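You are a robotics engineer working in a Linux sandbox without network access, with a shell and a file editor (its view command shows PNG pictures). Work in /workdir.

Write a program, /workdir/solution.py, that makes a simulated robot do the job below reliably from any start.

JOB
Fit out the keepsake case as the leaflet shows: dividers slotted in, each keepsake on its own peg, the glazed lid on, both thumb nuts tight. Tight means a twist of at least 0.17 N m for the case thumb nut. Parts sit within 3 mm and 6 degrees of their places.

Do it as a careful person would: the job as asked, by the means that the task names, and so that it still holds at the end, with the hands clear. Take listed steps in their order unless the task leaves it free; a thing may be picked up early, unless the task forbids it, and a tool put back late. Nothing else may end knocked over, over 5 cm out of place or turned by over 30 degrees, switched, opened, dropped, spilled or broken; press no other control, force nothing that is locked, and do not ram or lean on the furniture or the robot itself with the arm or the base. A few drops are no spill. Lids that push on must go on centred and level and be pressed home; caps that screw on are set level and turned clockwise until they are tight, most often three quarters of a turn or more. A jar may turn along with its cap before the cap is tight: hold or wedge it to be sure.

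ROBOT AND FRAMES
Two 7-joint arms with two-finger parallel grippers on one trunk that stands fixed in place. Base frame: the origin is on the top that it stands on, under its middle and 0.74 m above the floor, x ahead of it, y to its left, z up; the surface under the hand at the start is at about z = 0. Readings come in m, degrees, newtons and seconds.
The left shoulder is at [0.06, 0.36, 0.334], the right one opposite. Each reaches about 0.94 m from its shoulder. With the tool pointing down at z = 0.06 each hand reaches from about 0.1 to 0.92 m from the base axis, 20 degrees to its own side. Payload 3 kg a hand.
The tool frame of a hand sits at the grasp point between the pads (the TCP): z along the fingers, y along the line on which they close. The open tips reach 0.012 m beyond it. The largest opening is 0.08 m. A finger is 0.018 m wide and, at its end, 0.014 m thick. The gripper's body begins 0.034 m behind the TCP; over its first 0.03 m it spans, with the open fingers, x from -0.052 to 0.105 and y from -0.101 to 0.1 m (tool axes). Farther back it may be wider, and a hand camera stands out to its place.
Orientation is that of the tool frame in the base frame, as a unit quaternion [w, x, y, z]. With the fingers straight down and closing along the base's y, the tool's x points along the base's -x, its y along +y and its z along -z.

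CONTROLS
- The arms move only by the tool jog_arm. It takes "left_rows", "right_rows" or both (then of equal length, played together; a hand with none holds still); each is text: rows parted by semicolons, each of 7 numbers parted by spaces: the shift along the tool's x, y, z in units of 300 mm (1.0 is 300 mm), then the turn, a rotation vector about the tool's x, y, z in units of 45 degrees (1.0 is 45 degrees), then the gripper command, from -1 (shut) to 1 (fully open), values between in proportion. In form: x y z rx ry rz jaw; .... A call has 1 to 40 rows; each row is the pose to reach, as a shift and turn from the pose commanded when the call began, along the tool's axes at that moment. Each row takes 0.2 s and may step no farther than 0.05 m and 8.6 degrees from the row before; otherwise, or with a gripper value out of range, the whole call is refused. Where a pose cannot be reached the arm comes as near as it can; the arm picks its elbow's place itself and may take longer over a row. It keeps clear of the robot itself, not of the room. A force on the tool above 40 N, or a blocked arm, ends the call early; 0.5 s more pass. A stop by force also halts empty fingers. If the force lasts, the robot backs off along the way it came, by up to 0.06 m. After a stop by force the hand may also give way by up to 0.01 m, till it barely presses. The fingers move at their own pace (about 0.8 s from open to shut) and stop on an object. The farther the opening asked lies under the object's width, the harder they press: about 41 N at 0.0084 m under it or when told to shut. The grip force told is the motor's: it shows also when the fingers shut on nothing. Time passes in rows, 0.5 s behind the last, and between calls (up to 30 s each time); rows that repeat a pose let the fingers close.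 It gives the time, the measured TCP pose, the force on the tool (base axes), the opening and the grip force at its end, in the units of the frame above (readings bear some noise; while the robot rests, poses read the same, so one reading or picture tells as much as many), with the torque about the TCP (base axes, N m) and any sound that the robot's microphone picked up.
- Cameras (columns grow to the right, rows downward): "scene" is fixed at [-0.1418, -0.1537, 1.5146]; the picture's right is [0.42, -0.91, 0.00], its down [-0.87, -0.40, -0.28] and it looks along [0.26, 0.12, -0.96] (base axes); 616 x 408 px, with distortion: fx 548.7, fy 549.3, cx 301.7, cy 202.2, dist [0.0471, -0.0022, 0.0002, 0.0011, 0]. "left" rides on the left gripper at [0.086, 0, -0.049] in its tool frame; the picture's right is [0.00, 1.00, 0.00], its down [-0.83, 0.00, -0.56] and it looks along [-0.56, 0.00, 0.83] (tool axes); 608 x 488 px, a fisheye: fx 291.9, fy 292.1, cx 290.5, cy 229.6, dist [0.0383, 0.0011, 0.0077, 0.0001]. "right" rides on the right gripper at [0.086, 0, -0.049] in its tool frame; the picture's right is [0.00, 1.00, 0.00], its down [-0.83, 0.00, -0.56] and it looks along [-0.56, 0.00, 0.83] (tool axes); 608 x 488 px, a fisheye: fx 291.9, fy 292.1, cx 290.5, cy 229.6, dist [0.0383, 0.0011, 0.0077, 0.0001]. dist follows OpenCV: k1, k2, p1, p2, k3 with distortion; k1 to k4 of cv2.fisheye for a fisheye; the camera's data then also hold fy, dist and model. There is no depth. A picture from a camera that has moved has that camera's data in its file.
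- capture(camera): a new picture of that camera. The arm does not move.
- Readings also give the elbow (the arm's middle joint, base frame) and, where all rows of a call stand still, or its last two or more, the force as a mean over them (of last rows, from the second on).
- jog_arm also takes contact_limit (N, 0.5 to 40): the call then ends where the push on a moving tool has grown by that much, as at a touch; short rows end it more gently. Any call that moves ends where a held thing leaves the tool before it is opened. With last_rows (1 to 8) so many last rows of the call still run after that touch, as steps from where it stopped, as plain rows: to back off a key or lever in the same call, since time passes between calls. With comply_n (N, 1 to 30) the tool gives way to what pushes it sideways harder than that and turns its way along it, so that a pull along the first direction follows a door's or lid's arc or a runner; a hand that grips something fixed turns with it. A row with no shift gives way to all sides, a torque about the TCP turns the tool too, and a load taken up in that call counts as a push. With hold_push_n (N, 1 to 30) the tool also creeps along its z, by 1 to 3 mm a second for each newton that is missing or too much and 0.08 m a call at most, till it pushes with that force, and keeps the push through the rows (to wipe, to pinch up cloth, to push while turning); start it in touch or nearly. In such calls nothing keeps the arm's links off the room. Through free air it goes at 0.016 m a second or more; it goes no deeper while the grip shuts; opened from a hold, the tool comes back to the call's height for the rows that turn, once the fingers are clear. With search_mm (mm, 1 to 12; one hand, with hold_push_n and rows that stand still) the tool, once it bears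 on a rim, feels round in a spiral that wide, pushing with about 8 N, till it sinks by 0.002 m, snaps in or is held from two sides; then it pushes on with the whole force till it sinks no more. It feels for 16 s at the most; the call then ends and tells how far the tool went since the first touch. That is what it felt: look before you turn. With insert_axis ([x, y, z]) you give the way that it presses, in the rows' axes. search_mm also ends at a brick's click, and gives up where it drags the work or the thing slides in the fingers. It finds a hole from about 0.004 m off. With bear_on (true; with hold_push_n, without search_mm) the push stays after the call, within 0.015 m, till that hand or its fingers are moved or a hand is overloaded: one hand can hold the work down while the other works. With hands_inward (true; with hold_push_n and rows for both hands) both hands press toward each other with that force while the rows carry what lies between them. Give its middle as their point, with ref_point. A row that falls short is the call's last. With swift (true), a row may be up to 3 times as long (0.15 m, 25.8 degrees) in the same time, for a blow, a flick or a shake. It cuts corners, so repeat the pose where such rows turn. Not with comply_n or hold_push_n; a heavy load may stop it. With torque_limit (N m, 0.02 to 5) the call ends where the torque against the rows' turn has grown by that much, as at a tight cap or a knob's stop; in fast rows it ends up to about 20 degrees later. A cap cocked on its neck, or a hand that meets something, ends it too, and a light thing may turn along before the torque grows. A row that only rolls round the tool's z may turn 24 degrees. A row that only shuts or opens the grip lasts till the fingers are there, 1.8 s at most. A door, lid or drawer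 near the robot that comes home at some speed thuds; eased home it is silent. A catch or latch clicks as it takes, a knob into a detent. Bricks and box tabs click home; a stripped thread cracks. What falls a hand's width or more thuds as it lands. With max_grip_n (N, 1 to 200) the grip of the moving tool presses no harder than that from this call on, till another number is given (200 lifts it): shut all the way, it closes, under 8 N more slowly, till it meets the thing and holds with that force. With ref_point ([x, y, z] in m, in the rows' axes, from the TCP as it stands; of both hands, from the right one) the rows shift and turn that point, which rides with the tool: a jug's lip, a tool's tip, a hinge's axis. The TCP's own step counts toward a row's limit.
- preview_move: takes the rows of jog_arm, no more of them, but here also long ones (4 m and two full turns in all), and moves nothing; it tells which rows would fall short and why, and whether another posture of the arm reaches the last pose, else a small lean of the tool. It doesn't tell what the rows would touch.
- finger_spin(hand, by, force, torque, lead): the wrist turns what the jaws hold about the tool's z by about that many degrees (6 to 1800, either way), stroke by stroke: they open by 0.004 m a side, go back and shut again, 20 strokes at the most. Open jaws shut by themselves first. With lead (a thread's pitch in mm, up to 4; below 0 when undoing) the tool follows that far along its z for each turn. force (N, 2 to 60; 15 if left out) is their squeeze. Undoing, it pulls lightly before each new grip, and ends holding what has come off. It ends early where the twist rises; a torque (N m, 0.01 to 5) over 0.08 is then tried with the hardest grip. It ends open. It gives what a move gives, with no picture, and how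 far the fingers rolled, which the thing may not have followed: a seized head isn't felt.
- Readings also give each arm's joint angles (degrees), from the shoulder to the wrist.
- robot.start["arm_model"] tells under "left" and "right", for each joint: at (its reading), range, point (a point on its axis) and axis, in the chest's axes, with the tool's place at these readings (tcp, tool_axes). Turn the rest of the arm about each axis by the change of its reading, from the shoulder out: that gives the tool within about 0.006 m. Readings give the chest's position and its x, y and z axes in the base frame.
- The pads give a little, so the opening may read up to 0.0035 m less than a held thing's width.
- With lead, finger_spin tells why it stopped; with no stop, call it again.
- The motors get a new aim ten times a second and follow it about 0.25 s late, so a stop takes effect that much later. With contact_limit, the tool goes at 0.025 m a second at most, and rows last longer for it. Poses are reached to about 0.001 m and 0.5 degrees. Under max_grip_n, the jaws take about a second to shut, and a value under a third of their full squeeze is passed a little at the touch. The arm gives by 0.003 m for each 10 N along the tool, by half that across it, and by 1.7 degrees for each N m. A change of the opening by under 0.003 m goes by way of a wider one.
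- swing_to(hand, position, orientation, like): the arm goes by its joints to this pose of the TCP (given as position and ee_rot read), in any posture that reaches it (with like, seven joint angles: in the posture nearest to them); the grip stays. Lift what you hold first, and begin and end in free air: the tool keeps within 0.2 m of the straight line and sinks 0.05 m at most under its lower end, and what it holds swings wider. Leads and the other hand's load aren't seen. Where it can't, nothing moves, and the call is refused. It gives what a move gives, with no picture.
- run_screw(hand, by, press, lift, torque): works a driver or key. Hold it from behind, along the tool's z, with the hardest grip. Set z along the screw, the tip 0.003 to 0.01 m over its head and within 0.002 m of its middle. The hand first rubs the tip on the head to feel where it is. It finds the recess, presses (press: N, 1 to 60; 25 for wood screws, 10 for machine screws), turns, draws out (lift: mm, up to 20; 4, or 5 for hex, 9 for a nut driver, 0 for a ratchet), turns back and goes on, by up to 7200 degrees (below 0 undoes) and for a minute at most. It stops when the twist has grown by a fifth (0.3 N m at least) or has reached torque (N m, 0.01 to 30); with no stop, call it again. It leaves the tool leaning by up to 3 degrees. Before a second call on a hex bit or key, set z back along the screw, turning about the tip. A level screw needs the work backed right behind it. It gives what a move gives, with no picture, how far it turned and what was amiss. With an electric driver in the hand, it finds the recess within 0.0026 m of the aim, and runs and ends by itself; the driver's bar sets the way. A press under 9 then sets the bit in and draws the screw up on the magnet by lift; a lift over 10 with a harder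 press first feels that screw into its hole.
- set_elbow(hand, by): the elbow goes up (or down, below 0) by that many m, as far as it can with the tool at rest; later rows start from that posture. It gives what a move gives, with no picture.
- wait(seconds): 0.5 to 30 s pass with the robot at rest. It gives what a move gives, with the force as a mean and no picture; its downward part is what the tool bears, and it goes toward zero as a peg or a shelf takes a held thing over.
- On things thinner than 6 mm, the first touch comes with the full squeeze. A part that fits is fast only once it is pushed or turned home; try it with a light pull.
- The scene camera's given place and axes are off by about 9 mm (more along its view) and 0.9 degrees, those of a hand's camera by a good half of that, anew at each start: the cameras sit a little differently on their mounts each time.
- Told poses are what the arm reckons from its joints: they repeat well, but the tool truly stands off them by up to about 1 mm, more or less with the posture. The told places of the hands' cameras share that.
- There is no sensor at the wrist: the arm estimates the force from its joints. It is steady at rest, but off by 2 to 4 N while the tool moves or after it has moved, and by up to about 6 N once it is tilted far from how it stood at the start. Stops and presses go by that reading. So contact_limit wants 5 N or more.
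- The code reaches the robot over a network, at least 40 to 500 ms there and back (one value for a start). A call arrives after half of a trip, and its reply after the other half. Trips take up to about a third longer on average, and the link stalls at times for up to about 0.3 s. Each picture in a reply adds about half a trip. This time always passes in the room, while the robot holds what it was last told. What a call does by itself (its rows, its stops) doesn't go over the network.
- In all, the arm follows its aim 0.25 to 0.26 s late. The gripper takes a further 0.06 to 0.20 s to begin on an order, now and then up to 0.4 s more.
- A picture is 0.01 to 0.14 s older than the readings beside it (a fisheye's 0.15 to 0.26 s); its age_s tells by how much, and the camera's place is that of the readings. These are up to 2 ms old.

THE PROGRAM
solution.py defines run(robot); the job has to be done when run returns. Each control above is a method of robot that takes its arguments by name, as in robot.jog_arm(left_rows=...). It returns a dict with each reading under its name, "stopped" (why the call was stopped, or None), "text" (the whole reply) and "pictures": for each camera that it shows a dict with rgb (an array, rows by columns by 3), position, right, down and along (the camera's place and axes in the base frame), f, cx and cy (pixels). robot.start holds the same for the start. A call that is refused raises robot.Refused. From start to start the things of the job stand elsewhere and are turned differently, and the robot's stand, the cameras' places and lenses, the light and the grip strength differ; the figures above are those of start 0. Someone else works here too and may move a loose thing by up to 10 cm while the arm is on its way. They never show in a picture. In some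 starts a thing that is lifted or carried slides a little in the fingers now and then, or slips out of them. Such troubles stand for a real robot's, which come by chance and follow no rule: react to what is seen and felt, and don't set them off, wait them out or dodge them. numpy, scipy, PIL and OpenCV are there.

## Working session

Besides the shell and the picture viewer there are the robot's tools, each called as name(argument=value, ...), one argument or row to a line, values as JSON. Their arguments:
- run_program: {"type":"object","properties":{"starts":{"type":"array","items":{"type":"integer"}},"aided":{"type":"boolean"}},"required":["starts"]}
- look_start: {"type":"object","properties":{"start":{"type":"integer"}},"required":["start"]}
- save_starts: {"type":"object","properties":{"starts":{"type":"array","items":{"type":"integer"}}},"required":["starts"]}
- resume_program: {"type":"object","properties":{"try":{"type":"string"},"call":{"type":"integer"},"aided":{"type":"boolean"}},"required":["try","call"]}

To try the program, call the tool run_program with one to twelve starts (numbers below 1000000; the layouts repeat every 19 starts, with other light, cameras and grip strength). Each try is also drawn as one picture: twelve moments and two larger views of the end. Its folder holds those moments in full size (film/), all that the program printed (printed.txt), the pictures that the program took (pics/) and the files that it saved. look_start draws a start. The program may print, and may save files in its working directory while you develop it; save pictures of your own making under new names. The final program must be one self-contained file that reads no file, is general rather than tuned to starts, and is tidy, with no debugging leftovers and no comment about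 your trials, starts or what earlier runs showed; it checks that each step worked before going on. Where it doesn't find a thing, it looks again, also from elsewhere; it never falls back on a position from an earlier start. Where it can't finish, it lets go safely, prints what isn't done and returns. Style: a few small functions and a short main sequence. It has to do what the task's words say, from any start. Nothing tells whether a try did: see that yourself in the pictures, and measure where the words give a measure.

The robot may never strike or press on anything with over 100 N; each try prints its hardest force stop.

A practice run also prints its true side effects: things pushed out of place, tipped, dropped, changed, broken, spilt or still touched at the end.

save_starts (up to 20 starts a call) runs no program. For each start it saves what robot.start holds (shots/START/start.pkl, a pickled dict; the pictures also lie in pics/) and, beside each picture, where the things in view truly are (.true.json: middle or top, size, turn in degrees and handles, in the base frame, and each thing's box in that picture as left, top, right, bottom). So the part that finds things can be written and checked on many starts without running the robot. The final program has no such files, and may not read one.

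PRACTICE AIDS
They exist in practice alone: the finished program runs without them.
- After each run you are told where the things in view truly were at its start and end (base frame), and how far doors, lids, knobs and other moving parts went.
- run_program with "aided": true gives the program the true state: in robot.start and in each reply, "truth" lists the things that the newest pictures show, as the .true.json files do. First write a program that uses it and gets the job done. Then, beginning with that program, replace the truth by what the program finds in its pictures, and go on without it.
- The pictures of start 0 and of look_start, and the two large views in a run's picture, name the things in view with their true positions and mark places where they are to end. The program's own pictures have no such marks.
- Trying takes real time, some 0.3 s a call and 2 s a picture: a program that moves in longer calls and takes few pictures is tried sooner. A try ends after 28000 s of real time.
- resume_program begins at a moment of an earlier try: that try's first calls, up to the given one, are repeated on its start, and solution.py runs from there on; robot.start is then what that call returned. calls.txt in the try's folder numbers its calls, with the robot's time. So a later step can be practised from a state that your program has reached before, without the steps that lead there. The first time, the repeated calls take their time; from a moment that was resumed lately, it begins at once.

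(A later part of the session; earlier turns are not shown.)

```bash
cd /workdir
python3 -c "
import pickle,numpy as np,sys
sys.path.insert(0,'dev')
from base import *
np.set_printoptions(precision=4,suppress=True,linewidth=200)
s=pickle.load(open('runs/004_start0/shots.pkl','rb'))
for n,c in s.items():
    p,R=c['tcp']; h=c['hand']
    print(n,p,np.array(c['r0'][h+'_position'])-p,np.array(c['r0'][h+'_ee_rot'])-c['r1'][h+'_ee_rot'], R.T@(c['position']-p), R.T@c['along'],R.T@c['right'],c['r1']['chest position'])
"
```

```text
lcase0 [0.4494 0.1151 0.1996] [ 0.0002 -0.0001 -0.0002] [-0.002  0.     0.     0.   ] [ 0.0868 -0.0004 -0.049 ] [-0.5615  0.0007  0.8274] [-0.0015  1.     -0.0018] [-0.0001, -0.0001, 0.334]
lcase1 [0.4194 0.115  0.1102] [ 0.0002 -0.0007  0.0003] [0. 0. 0. 0.] [ 0.0864 -0.0002 -0.0488] [-0.5622 -0.0011  0.827 ] [-0.0037  1.     -0.0012] [-0.0001, -0.0001, 0.334]
lcase2 [0.4106 0.1995 0.1098] [0.0001 0.0002 0.0002] [ 0.001  0.     0.    -0.002] [ 0.0869 -0.0003 -0.0491] [-0.5623 -0.0007  0.827 ] [-0.002   1.     -0.0006] [-0.0001, -0.0001, 0.334]
lcase3 [0.41   0.0305 0.1101] [-0.0001 -0.0005 -0.0001] [0.    0.    0.    0.001] [ 0.0867 -0.0004 -0.0491] [-0.5617  0.0006  0.8274] [-0.0019  1.     -0.0019] [-0.0001, -0.0001, 0.334]
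lcase4 [0.409  0.1595 0.1202] [0.     0.0002 0.    ] [ 0.001 -0.001  0.    -0.001] [ 0.0863  0.0006 -0.0492] [-0.5634 -0.0024  0.8262] [-0.003   1.      0.0007] [-0.0001, -0.0001, 0.334]
lcase5 [0.4103 0.0703 0.1201] [ 0.     -0.0001  0.0001] [-0.001  0.002 -0.002  0.001] [ 0.0859 -0.0007 -0.0493] [-0.5601 -0.0024  0.8284] [-0.003   1.      0.0009] [-0.0001, -0.0001, 0.334]
lcase6 [0.4107 0.1151 0.2003] [0.     0.0003 0.0002] [ 0.     0.     0.    -0.001] [ 0.0857 -0.0007 -0.0494] [-0.561  -0.0038  0.8277] [-0.0047  1.      0.0015] [-0.0001, -0.0001, 0.334]
lcase7 [0.4092 0.1149 0.1998] [-0.0001  0.      0.    ] [ 0.    -0.002 -0.001  0.   ] [ 0.0865  0.0005 -0.049 ] [-0.5632  0.001   0.8263] [-0.0027  0.9999 -0.003 ] [-0.0001, -0.0001, 0.334]
lid0 [0.4491 0.4499 0.2494] [-0.0001  0.0005  0.0001] [ 0.     0.     0.    -0.001] [ 0.0867 -0.0005 -0.0492] [-0.5611  0.0014  0.8278] [-0.0004  1.     -0.0021] [-0.0001, -0.0001, 0.334]
lid1 [0.4499 0.4002 0.1007] [0.     0.     0.0001] [-0.002  0.001  0.     0.001] [ 0.0867 -0.0002 -0.0493] [-0.5616  0.0003  0.8273] [-0.0042  1.     -0.0034] [-0.0001, -0.0001, 0.334]
lid2 [0.4201 0.4505 0.0702] [0.     0.0002 0.    ] [ 0.001  0.002 -0.001  0.   ] [ 0.0865 -0.0005 -0.0492] [-0.561  -0.0011  0.8278] [-0.0029  1.     -0.0007] [-0.0001, -0.0001, 0.334]
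lid3 [0.4004 0.4501 0.0698] [ 0.     -0.0001  0.    ] [ 0.     0.001 -0.002  0.   ] [ 0.0855 -0.0003 -0.049 ] [-0.5623 -0.0017  0.8269] [-0.0019  1.0001  0.0008] [-0.0001, -0.0001, 0.334]
lid4 [0.3998 0.4998 0.12  ] [-0.0001  0.      0.    ] [0. 0. 0. 0.] [ 0.0854 -0.0003 -0.049 ] [-0.5621 -0.0021  0.827 ] [-0.0019  1.0001  0.0013] [-0.0001, -0.0001, 0.334]
shut [0.4496 0.4997 0.2997] [0. 0. 0.] [0. 0. 0. 0.] [ 0.0866 -0.0004 -0.0492] [-0.5618 -0.      0.8273] [-0.0014  1.     -0.0009] [-0.0001, -0.0001, 0.334]
half [0.4496 0.4997 0.2997] [-0.0001  0.      0.    ] [0. 0. 0. 0.] [ 0.0866 -0.0004 -0.0492] [-0.5618 -0.      0.8273] [-0.0014  1.     -0.0009] [-0.0001, -0.0001, 0.334]
rcase0 [0.4505 0.1154 0.2001] [0.0001 0.0003 0.0005] [ 0.    -0.001  0.     0.001] [ 0.0859 -0.0003 -0.049 ] [-0.5629  0.0014  0.8265] [-0.0015  1.     -0.0028] [-0.0001, -0.0001, 0.334]
rcase1 [0.4201 0.1154 0.1102] [ 0.0002 -0.0001  0.    ] [-0.001  0.001  0.    -0.001] [ 0.0858 -0.0003 -0.0492] [-0.5608 -0.0013  0.8279] [-0.0037  1.     -0.0009] [-0.0001, -0.0001, 0.334]
rcase2 [0.4104 0.1997 0.1098] [ 0.      0.0003 -0.0002] [ 0.     0.001  0.    -0.001] [ 0.0861 -0.0001 -0.0489] [-0.5629 -0.0006  0.8265] [-0.0035  1.     -0.0016] [-0.0001, -0.0001, 0.334]
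rcase3 [0.409  0.0305 0.1106] [-0.0001 -0.0002  0.0001] [ 0.001 -0.001  0.     0.002] [ 0.0861 -0.0002 -0.0489] [-0.5623  0.0001  0.827 ] [-0.0016  1.     -0.0011] [-0.0001, -0.0001, 0.334]
rcase4 [0.4104 0.1595 0.1195] [-0.0001  0.0002 -0.0002] [-0.001 -0.002 -0.002 -0.001] [ 0.0862  0.0001 -0.0491] [-0.5618 -0.0006  0.8273] [-0.0024  1.0001 -0.001 ] [-0.0001, -0.0001, 0.334]
rcase5 [0.4101 0.0705 0.1196] [0.0001 0.0001 0.0003] [-0.001  0.001 -0.001  0.   ] [ 0.0857  0.0001 -0.0493] [-0.5611 -0.0018  0.8278] [-0.0025  1.      0.0003] [-0.0001, -0.0001, 0.334]
rcase6 [0.4099 0.1143 0.2007] [ 0.0001 -0.0002  0.0001] [0. 0. 0. 0.] [ 0.0858  0.     -0.0495] [-0.5601 -0.0019  0.8284] [-0.0024  1.      0.0007] [-0.0001, -0.0001, 0.334]
rcase7 [0.4099 0.1156 0.1995] [ 0.     -0.0001 -0.0001] [ 0.    -0.001 -0.001  0.   ] [ 0.0861 -0.0001 -0.0492] [-0.5635 -0.      0.826 ] [-0.0031  0.9999 -0.0021] [-0.0001, -0.0001, 0.334]
mast0 [ 0.3003 -0.0499  0.2998] [-0.0004 -0.0004 -0.0001] [0.001 0.003 0.    0.   ] [ 0.086  -0.0003 -0.0487] [-0.5625  0.0004  0.8269] [-0.0025  1.     -0.0023] [-0.0001, -0.0001, 0.334]
mast1 [ 0.2497 -0.0501  0.2503] [-0.0001  0.0002 -0.0002] [0. 0. 0. 0.] [ 0.0859 -0.0002 -0.0492] [-0.5623  0.0011  0.8269] [-0.0026  1.0001 -0.0031] [-0.0001, -0.0001, 0.334]
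mast2 [ 0.2505 -0.0504  0.1996] [ 0.      0.     -0.0003] [0.001 0.    0.002 0.   ] [ 0.0859  0.     -0.049 ] [-0.5632 -0.0007  0.8262] [-0.0024  1.     -0.0008] [-0.0001, -0.0001, 0.334]
```

```bash
cd /workdir; cat > dev/vis.py <<'EOF'
import numpy as np, cv2, pickle
from scipy.spatial.transform import Rotation as Rot
from scipy.optimize import least_squares
from scipy.ndimage import gaussian_filter1d
np.set_printoptions(precision=4,suppress=True,linewidth=200)
def unit(v): 
    v=np.asarray(v,float); return v/np.linalg.norm(v,axis=-1,keepdims=True)
def Rz(d): return Rot.from_euler('z', d, degrees=True).as_matrix()
class V:
    def __init__(s,c):
        s.c=c; s.rgb=c['rgb']; s.img=c['rgb'].astype(np.float32)
        A=np.array([c['right'],c['down'],c['along']]).T
        s.A0=Rot.from_matrix(A).as_matrix(); s.p0=np.array(c['position']); s.cal(np.zeros(6))
    def cal(s,k):
        s.p=s.p0+s.A0@k[:3]; s.A=s.A0@Rot.from_rotvec(k[3:6]).as_matrix(); return s
    def proj(s,P):
        q=(np.asarray(P,float)-s.p)@s.A; r=np.hypot(q[...,0],q[...,1])+1e-12
        t=np.arctan2(r,q[...,2]); k=s.c['dist']; t2=t*t
        d=t*(1+t2*(k[0]+t2*(k[1]+t2*(k[2]+t2*k[3]))))/r
        return np.stack([s.c['f']*d*q[...,0]+s.c['cx'], s.c['fy']*d*q[...,1]+s.c['cy']],-1)
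    def ray(s,px):
        px=np.asarray(px,float); x=(px[...,0]-s.c['cx'])/s.c['f']; y=(px[...,1]-s.c['cy'])/s.c['fy']; d=np.hypot(x,y)+1e-12; t=d.copy(); k=s.c['dist']
        for _ in range(10):
            t2=t*t; t=d/(1+t2*(k[0]+t2*(k[1]+t2*(k[2]+t2*k[3]))))
        return np.stack([np.sin(t)*x/d,np.sin(t)*y/d,np.cos(t)],-1)@s.A.T
    def samp(s,px):
        sh=px.shape[:-1]; px=px.reshape(-1,px.shape[-2],2).astype(np.float32)
        return cv2.remap(s.img,px[...,0],px[...,1],cv2.INTER_LINEAR).reshape(*sh,3)
    def plane(s,o,u,v,w,h,res,interp=cv2.INTER_CUBIC):
        a,b=np.meshgrid((np.arange(int(w/res))+.5)*res-w/2,(np.arange(int(h/res))+.5)*res-h/2)
        px=s.proj(np.asarray(o)+a[...,None]*np.asarray(u)+b[...,None]*np.asarray(v)).astype(np.float32)
        return cv2.remap(s.rgb,px[...,0],px[...,1],interp)
def edges(v,P,T,reach,pol=None):
    px=v.proj(P); t=unit(v.proj(P+T*1e-4)-px); n=np.stack([-t[:,1],t[:,0]],-1)
    o=np.arange(-reach-2,reach+2.01,.25)
    g=np.mean([v.samp(px[:,None]+o[None,:,None]*n[:,None]+a*t[:,None]) for a in(-1,0,1)],0)
    g=gaussian_filter1d(g,2.5,axis=1,order=1)*4
    m=np.linalg.norm(g,axis=2); m[:,np.abs(o)>reach]=0
    i=np.argmax(m*np.exp(-.5*(o/reach)**2),1); j=np.arange(len(i)); 
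    m=np.linalg.norm(g,axis=2)
    for _ in range(2):
        i=np.clip(i+(m[j,i+1]>m[j,i])-1*(m[j,i-1]>m[j,i]),2,len(o)-3)
    a,b,c=m[j,i-1],m[j,i],m[j,i+1]
    off=o[i]+.25*np.clip(.5*(a-c)/(a-2*b+c-1e-9),-1,1)
    ok=(b>3)&(b>=a)&(b>=c)&(px[:,0]>6)&(px[:,0]<600)&(px[:,1]>4)&(px[:,1]<325)&(np.hypot(px[:,0]-290,px[:,1]-230)<320)
    return px+off[:,None]*n,n,ok
def seg(a,b,n):
    a,b=np.array(a,float),np.array(b,float); t=(np.arange(n)+.5)/n
    return a+t[:,None]*(b-a), np.tile(unit(b-a),(n,1))
def draw(v,pts,sc=2,box=None,rot=True,col=(0,255,0),more=()):
    im=cv2.resize(v.rgb[...,::-1],None,fx=sc,fy=sc,interpolation=cv2.INTER_CUBIC)
    for q,c in [(pts,col),*more]:
        for p in q:
            if np.all(np.abs(p)<2000): cv2.circle(im,tuple(np.round((p+.5)*sc*16-8).astype(int)),14,c,-1,cv2.LINE_AA,4)
    if box: im=im[box[1]*sc:box[3]*sc,box[0]*sc:box[2]*sc]
    return im[::-1,::-1] if rot else im
def grid(ims,n,out):
    h=max(i.shape[0] for i in ims); w=max(i.shape[1] for i in ims)
    W=np.zeros((h*((len(ims)+n-1)//n),w*n,3),np.uint8)
    for k,i in enumerate(ims): W[k//n*h:k//n*h+i.shape[0],k%n*w:k%n*w+i.shape[1]]=i
    cv2.imwrite(out,W)
EOF
cat > dev/m1.py <<'EOF'
from vis import *
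s=pickle.load(open('../runs/004_start0/shots.pkl','rb'))
names=[n for n in s if 'case' in n]
vs={n:V(s[n]) for n in names}
# geometry: L2,W2 (outer), l2,w2 (inner), zr rim, zf floor
def model(g):
    L,W,l,w,zr,zf=g
    out=[]
    for sx in(-1,1):
        out.append(('o',np.array([0,sx,0]),seg([-L+.005,sx*W,zr],[L-.005,sx*W,zr],30)))
        out.append(('o',np.array([sx,0,0]),seg([sx*L,-W+.005,zr],[sx*L,W-.005,zr],16)))
        out.append(('i',np.array([0,sx,0]),seg([-l+.005,sx*w,zr],[l-.005,sx*w,zr],28)))
        out.append(('i',np.array([sx,0,0]),seg([sx*l,-w+.005,zr],[sx*l,w-.005,zr],14)))
        out.append(('f',np.array([0,sx,0]),seg([-l+.005,sx*w,zf],[l-.005,sx*w,zf],28)))
        out.append(('f',np.array([sx,0,0]),seg([sx*l,-w+.005,zf],[sx*l,w-.005,zf],14)))
        out.append(('b',np.array([0,sx,0]),seg([-L+.005,sx*W,.009],[L-.005,sx*W,.009],30)))
        out.append(('b',np.array([sx,0,0]),seg([sx*L,-W+.005,.009],[sx*L,W-.005,.009],16)))
    return np.vstack([o[2][0] for o in out]),np.vstack([o[2][1] for o in out]),np.concatenate([[o[0]]*len(o[2][0]) for o in out]),np.vstack([[o[1]]*len(o[2][0]) for o in out])
def world(x,h):
    P,T,K,N=model(x[:6]); c=x[6:9] if h=='l' else x[21:24]; R=Rz(-90+c[2]); o=np.array([c[0],c[1],0])
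    return P@R.T+o,T@R.T,K,N@R.T,R,o
def setcal(x):
    for n,v in vs.items(): v.cal(x[9:15] if n[0]=='l' else x[15:21])
x=np.r_[.144,.074,.122,.060,.058,.017,.407,.115,0,np.zeros(12),.407,.115,0]
if __name__=='__main__':
  for reach in (16,12,8,5,3,2,2):
    setcal(x); obs={}
    for n,v in vs.items():
        P,T,K,N,R,o=world(x,n[0]); q,nn,ok=edges(v,P,T,reach)
        d=v.p-P; face=(d*N).sum(1)
        top=(P+d*((x[4]-P[:,2])/d[:,2])[:,None]-o)@R
        vis=np.where(K=='f',(abs(top[:,0])<x[2]-.002)&(abs(top[:,1])<x[3]-.002),np.where(K=='b',face>.02,True))
        if reach>4: vis&=~((K=='i')&(face<0))&~((K=='o')&(face>0))
        obs[n]=(q,nn,ok&vis)
    def res(x,split=False):
        setcal(x); r={}
        for n,v in vs.items():
            q,nn,ok=obs[n]; P=world(x,n[0])[0]
            r[n]=((v.proj(P[ok])-q[ok])*nn[ok]).sum(1)
        return r if split else np.concatenate(list(r.values()))
    x=least_squares(res,x,loss='cauchy',f_scale=reach/5,x_scale='jac').x
    print(reach,x,np.median(abs(res(x))))
  for n,r in res(x,True).items(): print(n,len(r),np.median(abs(r)).round(2),end='; ')
  np.save('cal0.npy',x)
  grid([draw(vs[n],vs[n].proj(world(x,n[0])[0][obs[n][2]]),1) for n in ['lcase1','lcase4','rcase1','rcase5']],2,'/tmp/a.png')
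EOF
cd dev; time python3 m1.py
```

```text
16 [ 0.1432  0.0735  0.1217  0.0599  0.0584  0.016   0.4067  0.1156  0.0844 -0.0008 -0.0024  0.0086 -0.007  -0.0004  0.0009  0.0035 -0.003  -0.0027  0.0032  0.0048 -0.012   0.4071  0.1146 -0.0436] 0.3094948449825967
12 [ 0.1433  0.0737  0.1218  0.0599  0.0582  0.0157  0.4068  0.1156  0.086  -0.0009 -0.0026  0.0088 -0.0074 -0.0003  0.0014  0.0035 -0.003  -0.0028  0.0039  0.0057 -0.0126  0.4071  0.1148  0.0036] 0.21561172155758307
8 [ 0.1436  0.0738  0.1218  0.0599  0.0578  0.0157  0.4067  0.1156  0.092  -0.001  -0.0027  0.0087 -0.0075 -0.0001  0.0012  0.0035 -0.0031 -0.0029  0.0038  0.006  -0.0129  0.407   0.1149  0.0195] 0.1895224541469698
5 [ 0.1437  0.0738  0.1218  0.0599  0.0577  0.0158  0.4067  0.1156  0.0958 -0.001  -0.0027  0.0085 -0.0074 -0.0001  0.0011  0.0035 -0.0031 -0.003   0.0038  0.0061 -0.013   0.407   0.1149  0.022 ] 0.17407150672656654
3 [ 0.1438  0.0739  0.1219  0.06    0.0579  0.016   0.4067  0.1156  0.0926 -0.001  -0.0025  0.0082 -0.0073 -0.0001  0.0011  0.0034 -0.003  -0.0034  0.0035  0.0062 -0.0127  0.4071  0.1148  0.0041] 0.19847439290221944
2 [ 0.1438  0.0739  0.1219  0.06    0.0579  0.016   0.4067  0.1156  0.0906 -0.001  -0.0025  0.0082 -0.0072 -0.0001  0.0012  0.0034 -0.003  -0.0034  0.0035  0.0061 -0.0128  0.4071  0.1148  0.0094] 0.19603616453880107
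2 [ 0.1438  0.0739  0.1219  0.06    0.0579  0.016   0.4067  0.1156  0.0899 -0.001  -0.0025  0.0082 -0.0072 -0.0001  0.0012  0.0034 -0.003  -0.0034  0.0035  0.0061 -0.0128  0.4071  0.1148  0.0095] 0.19667489101183133
lcase0 242 0.25; lcase1 161 0.2; lcase2 118 0.2; lcase3 139 0.25; lcase4 125 0.12; lcase5 124 0.13; lcase6 200 0.14; lcase7 180 0.17; rcase0 243 0.21; rcase1 167 0.15; rcase2 130 0.17; rcase3 147 0.19; rcase4 129 0.2; rcase5 133 0.24; rcase6 191 0.23; rcase7 188 0.23; 
real	0m6.708s
user	0m9.625s
sys	0m0.199s
```

View /tmp/a.png

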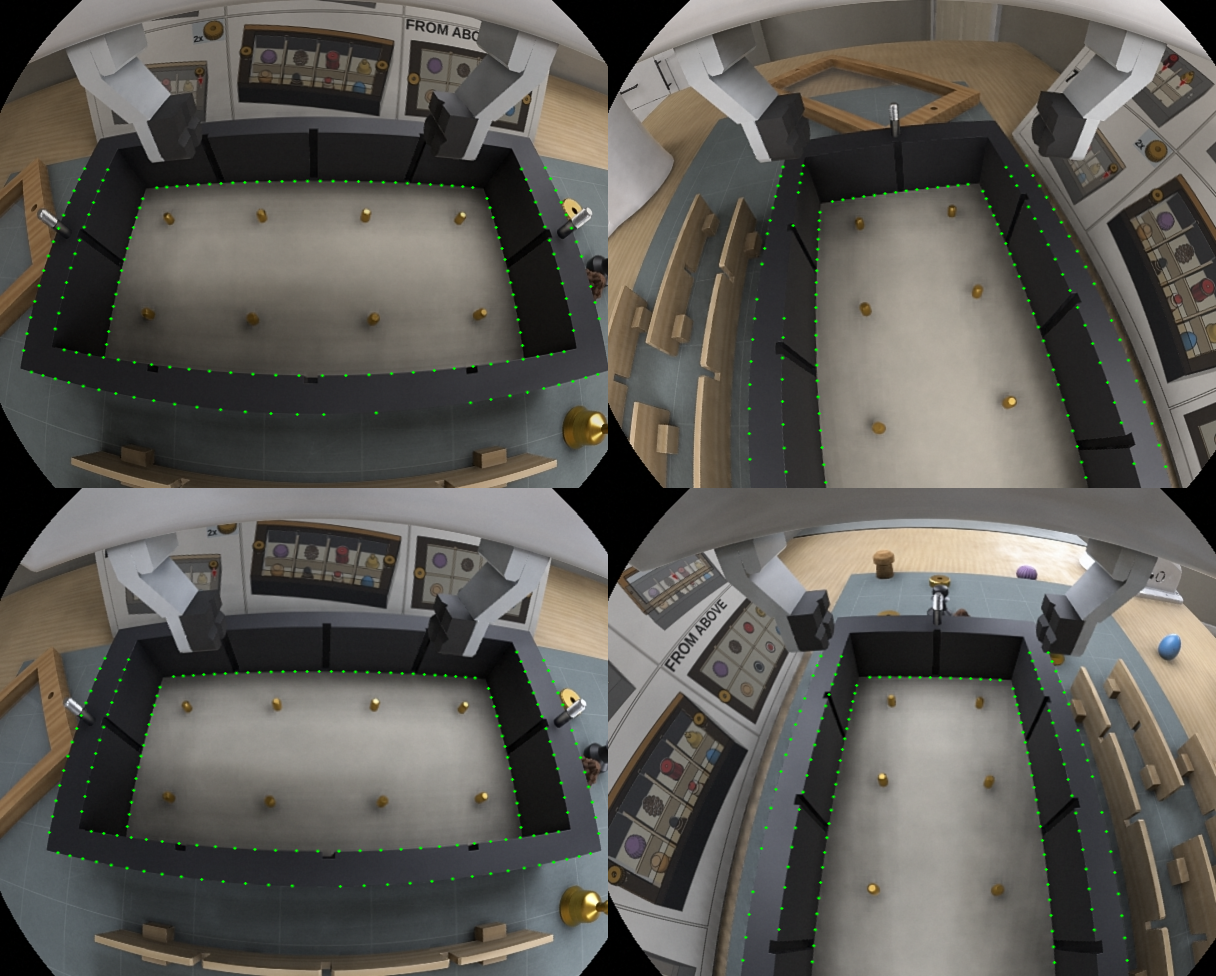

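```bash
cd /workdir/dev; cat >> vis.py <<'EOF'
def ruled(v,o,u,w_,W,H,res=0.0001,tick=0.005,gain=1,label=''):
    im=v.plane(o,u,w_,W,H,res)[...,::-1].astype(np.float32)
    im=np.clip(255*(im/255)**(1/gain),0,255).astype(np.uint8).copy()
    h,w=im.shape[:2]
    for a in np.arange(-int(W/2/tick),int(W/2/tick)+1):
        for b in np.arange(-int(H/2/tick),int(H/2/tick)+1):
            cv2.drawMarker(im,(int(round(w/2+a*tick/res-.5)),int(round(h/2+b*tick/res-.5))),(0,0,255) if a==0 or b==0 else (0,255,0),cv2.MARKER_CROSS,5,1)
    cv2.putText(im,label,(3,14),0,.5,(255,255,0),1)
    return im
EOF
cat > m2.py <<'EOF'
from vis import *
s=pickle.load(open('../runs/004_start0/shots.pkl','rb')); x=np.load('cal0.npy')
vs={n:V(c).cal(x[9:15] if c['hand']=='left' else x[15:21]) for n,c in s.items()}
X,Y,Z=np.eye(3)
def W(a,b,z,h='l'):
    c=x[6:9] if h=='l' else x[21:24]
    return Rz(-90+c[2])@[a,b,0]+[c[0],c[1],z]
ims=[]
def side(n,o,lab,g=1,Wd=.03,H=.03):
    v=vs[n]; d=unit((o-v.p)*[1,1,0]); ims.append(ruled(v,o,np.cross(d,Z),-Z,Wd,H,gain=g,label=lab))
ims.append(ruled(vs['lcase1'],W(0,-.06,.058),-Y,-X,.03,.03,gain=2,label='near groove'))
ims.append(ruled(vs['lcase1'],W(0,.06,.058),-Y,-X,.03,.03,gain=2,label='far groove'))
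ims.append(ruled(vs['lcase4'],W(-.062,.06,.058),-Y,-X,.03,.03,gain=2,label='far groove -62'))
ims.append(ruled(vs['lcase2'],W(-.122,0,.058),-Y,-X,.03,.03,gain=2,label='end groove'))
ims.append(ruled(vs['rcase3'],W(.122,0,.058,'r'),-Y,-X,.03,.03,gain=2,label='end groove'))
side('lcase2',W(-.093,.031,.02),'peg')
side('lcase4',W(-.031,.031,.02),'peg')
side('lcase4',W(-.093,-.031,.02),'peg')
side('lcase2',W(-.135,0,.07),'stud')
side('lcase4',W(-.135,0,.07),'stud')
ims.append(ruled(vs['lcase1'],W(0,.06,.045),-Y,-Z,.03,.03,gain=2.5,label='far groove wall'))
ims.append(ruled(vs['lcase1'],W(0,.06,.02),-Y,-Z,.03,.03,gain=2.5,label='far groove wall'))
side('rcase3',W(.135,0,.07,'r'),'stud')
side('rcase5',W(.135,0,.07,'r'),'stud')
side('rcase5',W(.093,.031,.02,'r'),'peg')
grid(ims,5,'/tmp/a.png')
EOF
python3 m2.py
```

```text
(no output)
```

View /tmp/a.png

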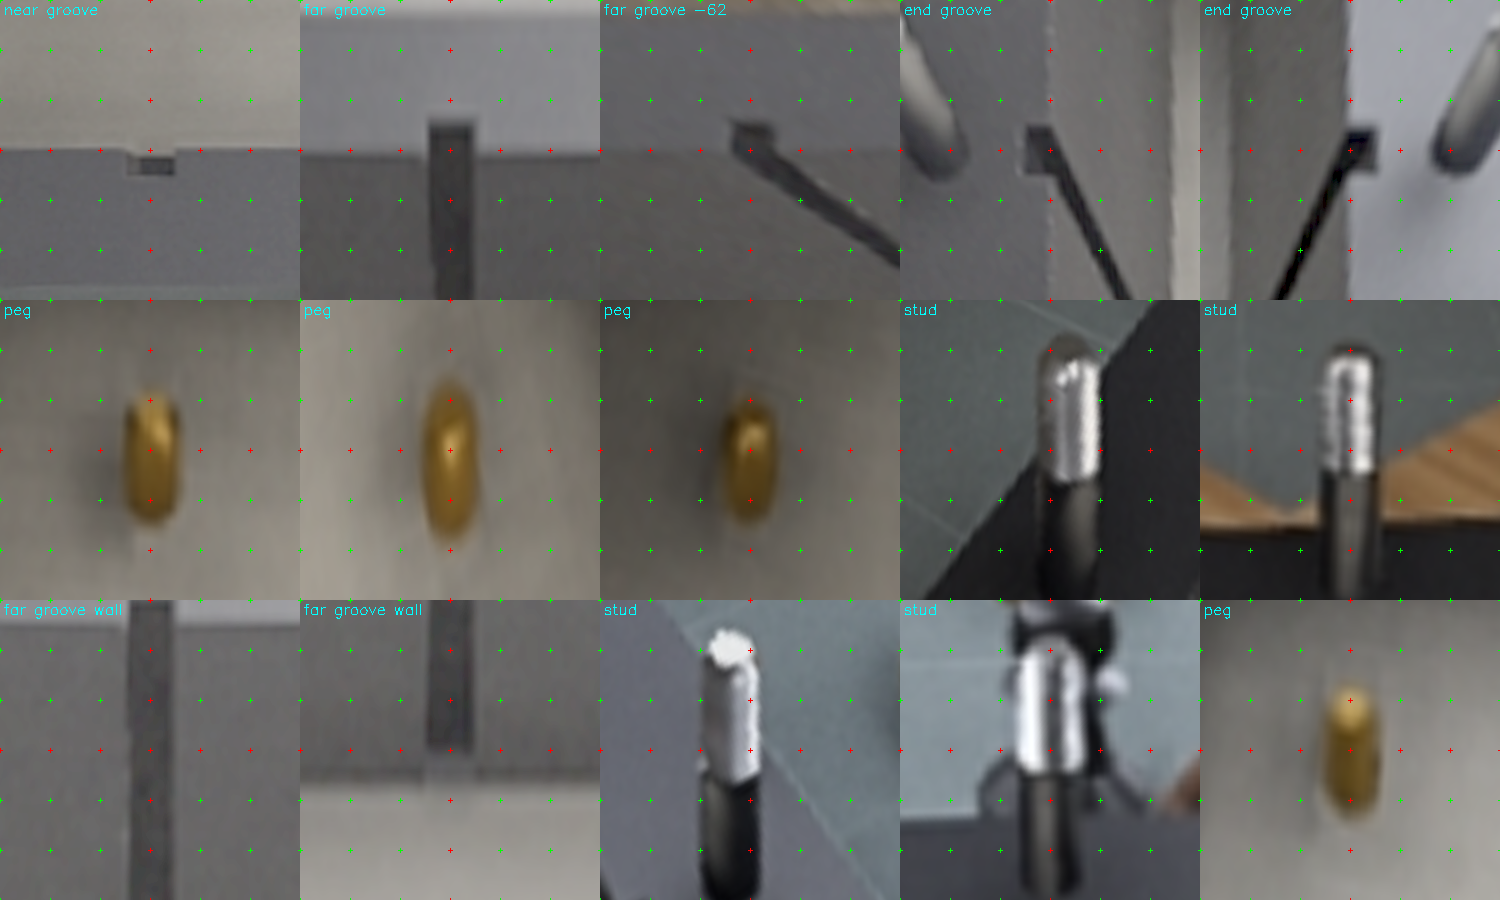

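```bash
cd /workdir/dev; cat > m3.py <<'EOF'
from vis import *
s=pickle.load(open('../runs/004_start0/shots.pkl','rb')); x=np.load('cal0.npy')
vs={n:V(c).cal(x[9:15] if c['hand']=='left' else x[15:21]) for n,c in s.items()}
s3=pickle.load(open('../runs/003_start0/shots.pkl','rb'))
v3={n:V(c).cal(x[9:15] if n[0]!='k' else x[15:21]) for n,c in s3.items()}
X,Y,Z=np.eye(3)
if __name__=='__main__':
  ims=[]
  ims.append(ruled(v3['div2'],[.240,.1956,.022],-Y,-Z,.15,.04,label='short'))
  ims.append(ruled(v3['div2'],[.287,.175,.022],-Y,-Z,.15,.04,label='long'))
  R=Rz(-50); o=np.array([.368,.452,.025])
  ims.append(np.hstack([ruled(vs['lid1'],o+R@[.125,0,0],R@Y,R@X,.15,.05,label='lid end top')]))
  grid(ims,1,'/tmp/a.png')
  grid([draw(vs[n],[],1) for n in ['lid0','lid1','lid2','lid3','lid4','shut','mast0','mast1','mast2']],3,'/tmp/b.png')
EOF
python3 m3.py
```

```text
(no output)
```

View /tmp/a.png

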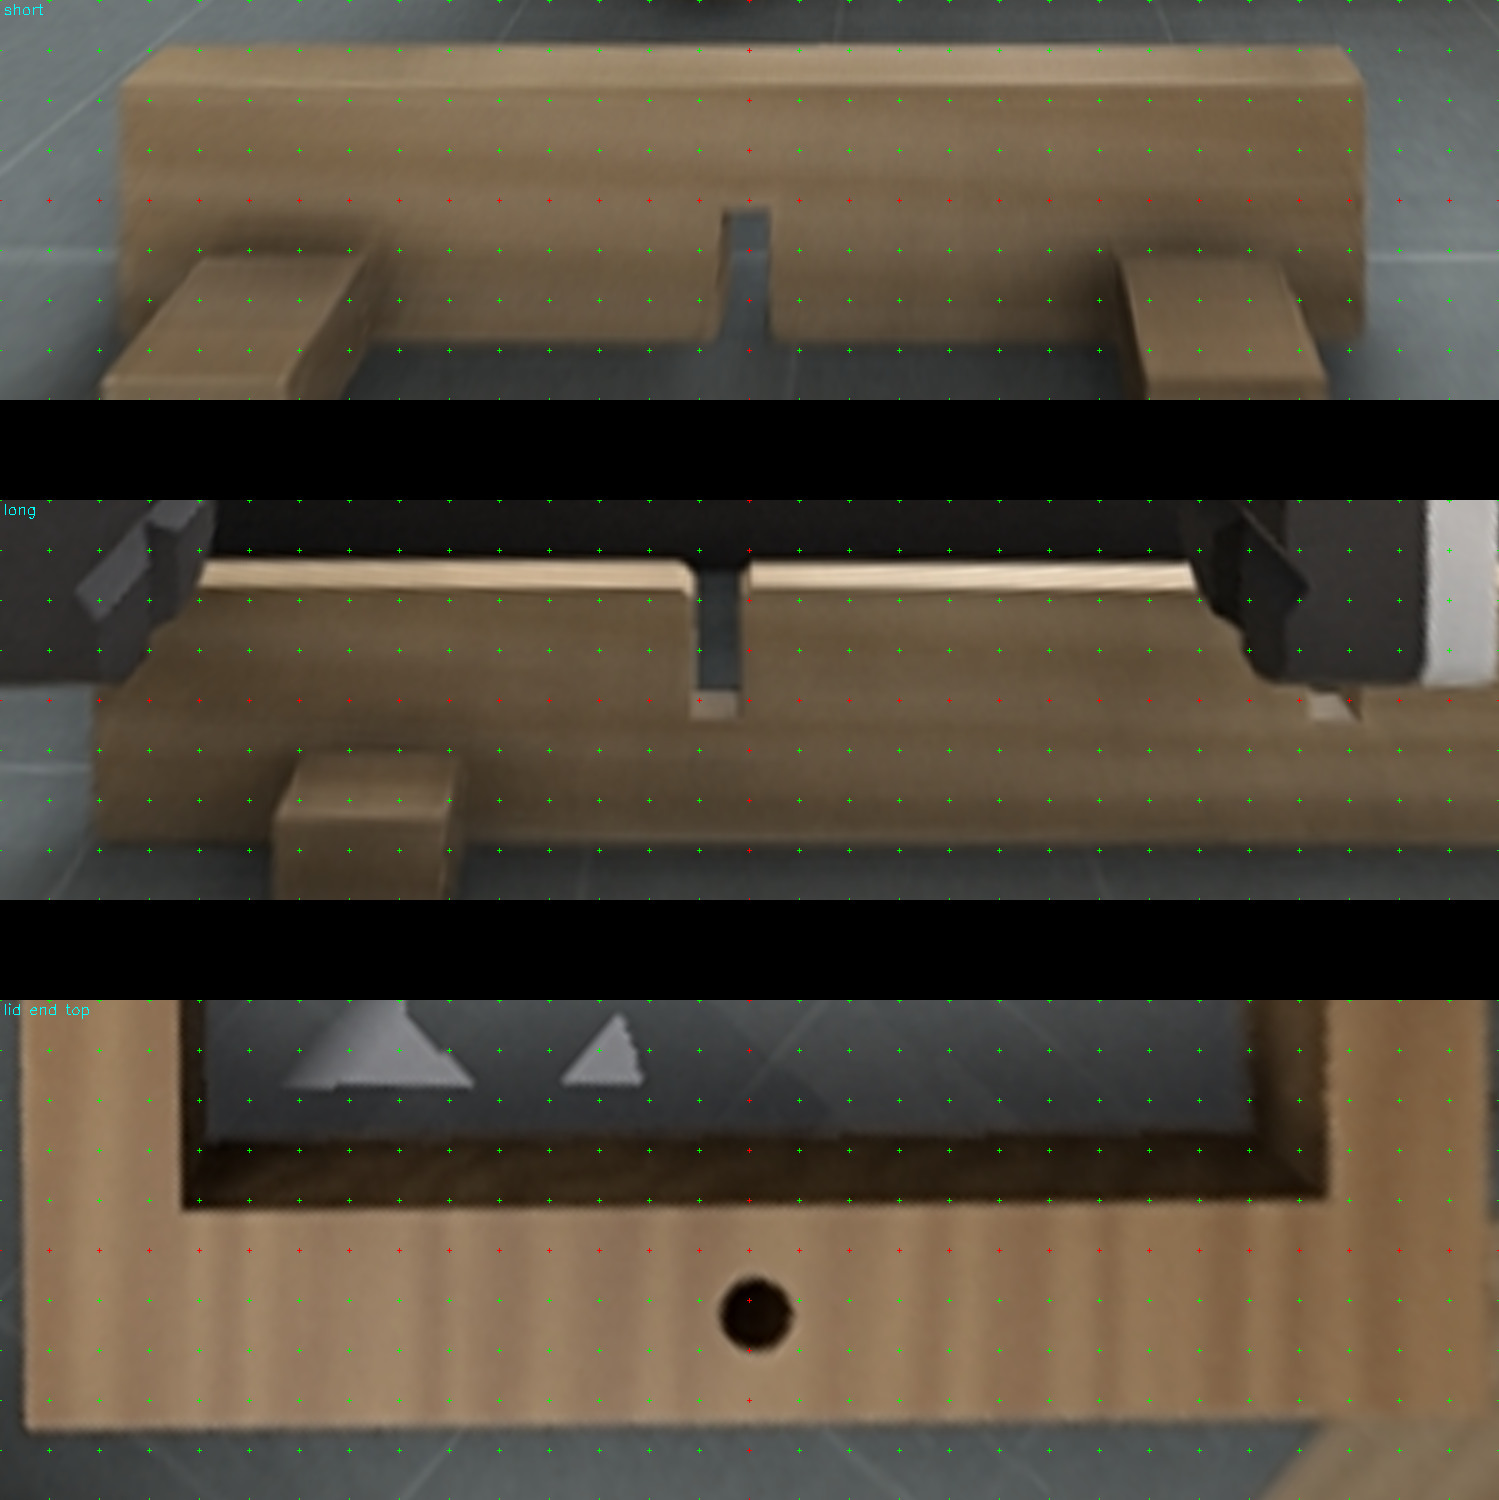

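View /tmp/b.png

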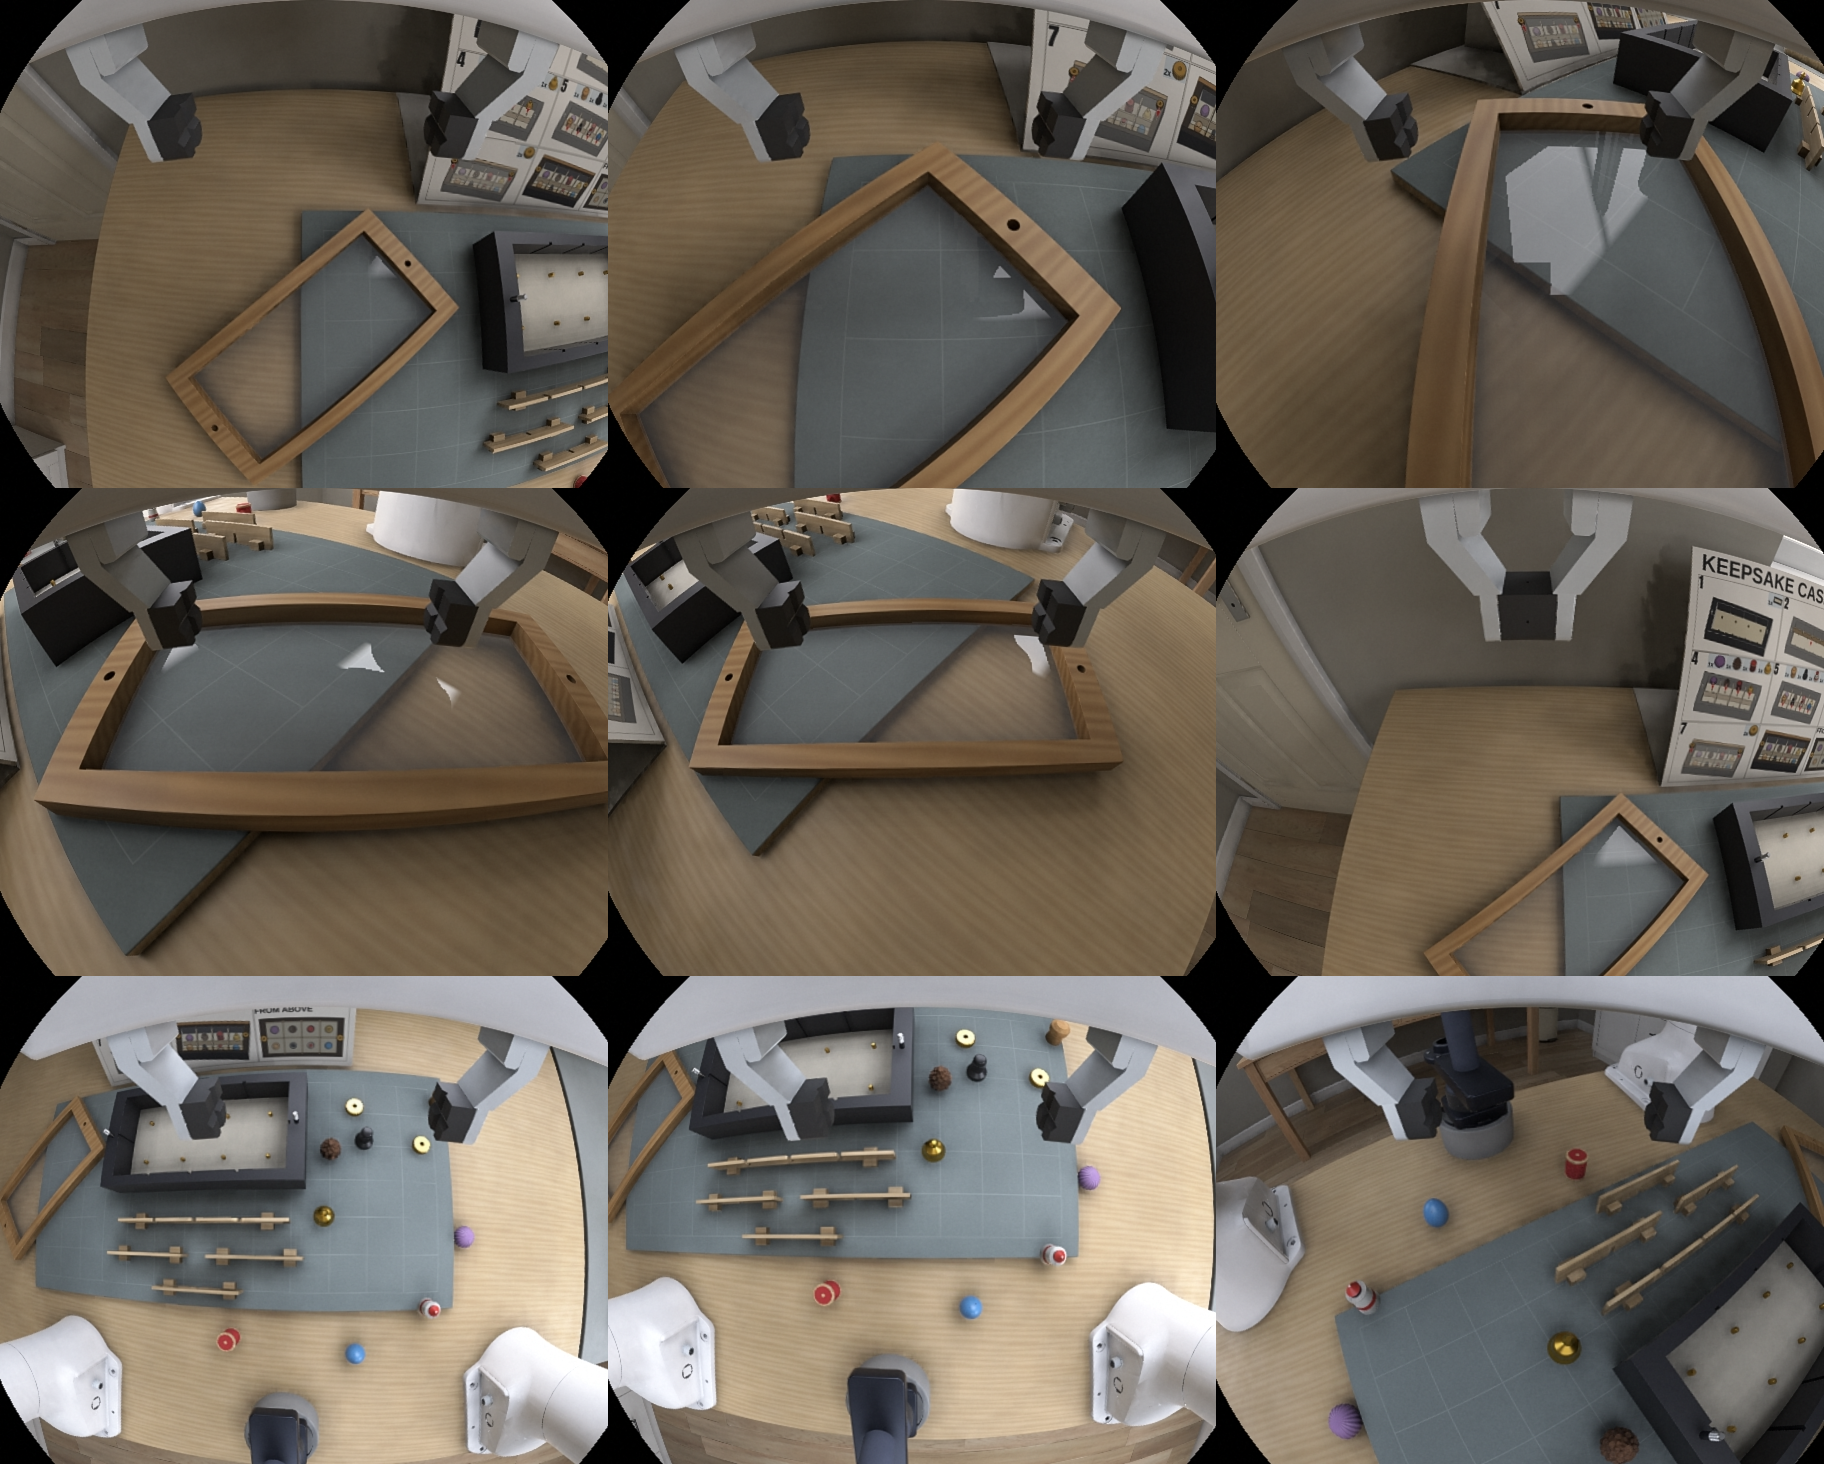

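```bash
cd /workdir/dev
cat > m4.py <<'EOF'
from m3 import *
ims=[]
for n in ['shut','half']:
    p,R=s[n]['tcp']; v=vs[n]
    A=v.A0; 
    ims.append(ruled(v,p+R@[.009,0,-.015],R@-Y,R@Z,.12,.07,res=.00015,gain=1.5,label=n+' x=+9; centre z=-15'))
p,R=s['lid4']['tcp']
ims.append(ruled(vs['lid4'],p+R@[0,.04,0],R@X,R@Z,.04,.04,res=.0001,gain=2,label='pad'))
p,R=s['rcase1']['tcp']
ims.append(ruled(vs['rcase1'],p+R@[0,.04,0],R@X,R@Z,.04,.04,res=.0001,gain=2,label='pad'))
grid(ims,2,'/tmp/a.png')
import json
ims=[]
for k in range(19):
    d=pickle.load(open(f'../shots/{k}/start.pkl','rb')); c=d['pictures']['scene']
    t={x['name']:x for x in json.load(open(f'../shots/{k}/pics/000_scene.true.json'))['things']}
    o=np.array(t['long divider']['centre'])*[1,1,0]
    a,b=np.meshgrid(np.linspace(.22,-.22,300),np.linspace(.30,0,200))
    P=o+[.2445,0,0]+a[...,None]*Y+b[...,None]*unit([.45,0,.89])
    q=(P-c['position'])@np.array([c['right'],c['down'],c['along']]).T
    u=q[...,:2]/q[...,2:]; r2=(u**2).sum(-1,keepdims=True); u=u*(1+c['dist'][0]*r2+c['dist'][1]*r2**2)
    ims.append(cv2.remap(c['rgb'][...,::-1],(u[...,0]*c['f']+c['cx']).astype(np.float32),(u[...,1]*c['fy']+c['cy']).astype(np.float32),cv2.INTER_CUBIC))
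grid(ims,5,'/tmp/b.png')
EOF
python3 m4.py
```

```text
(no output)
```

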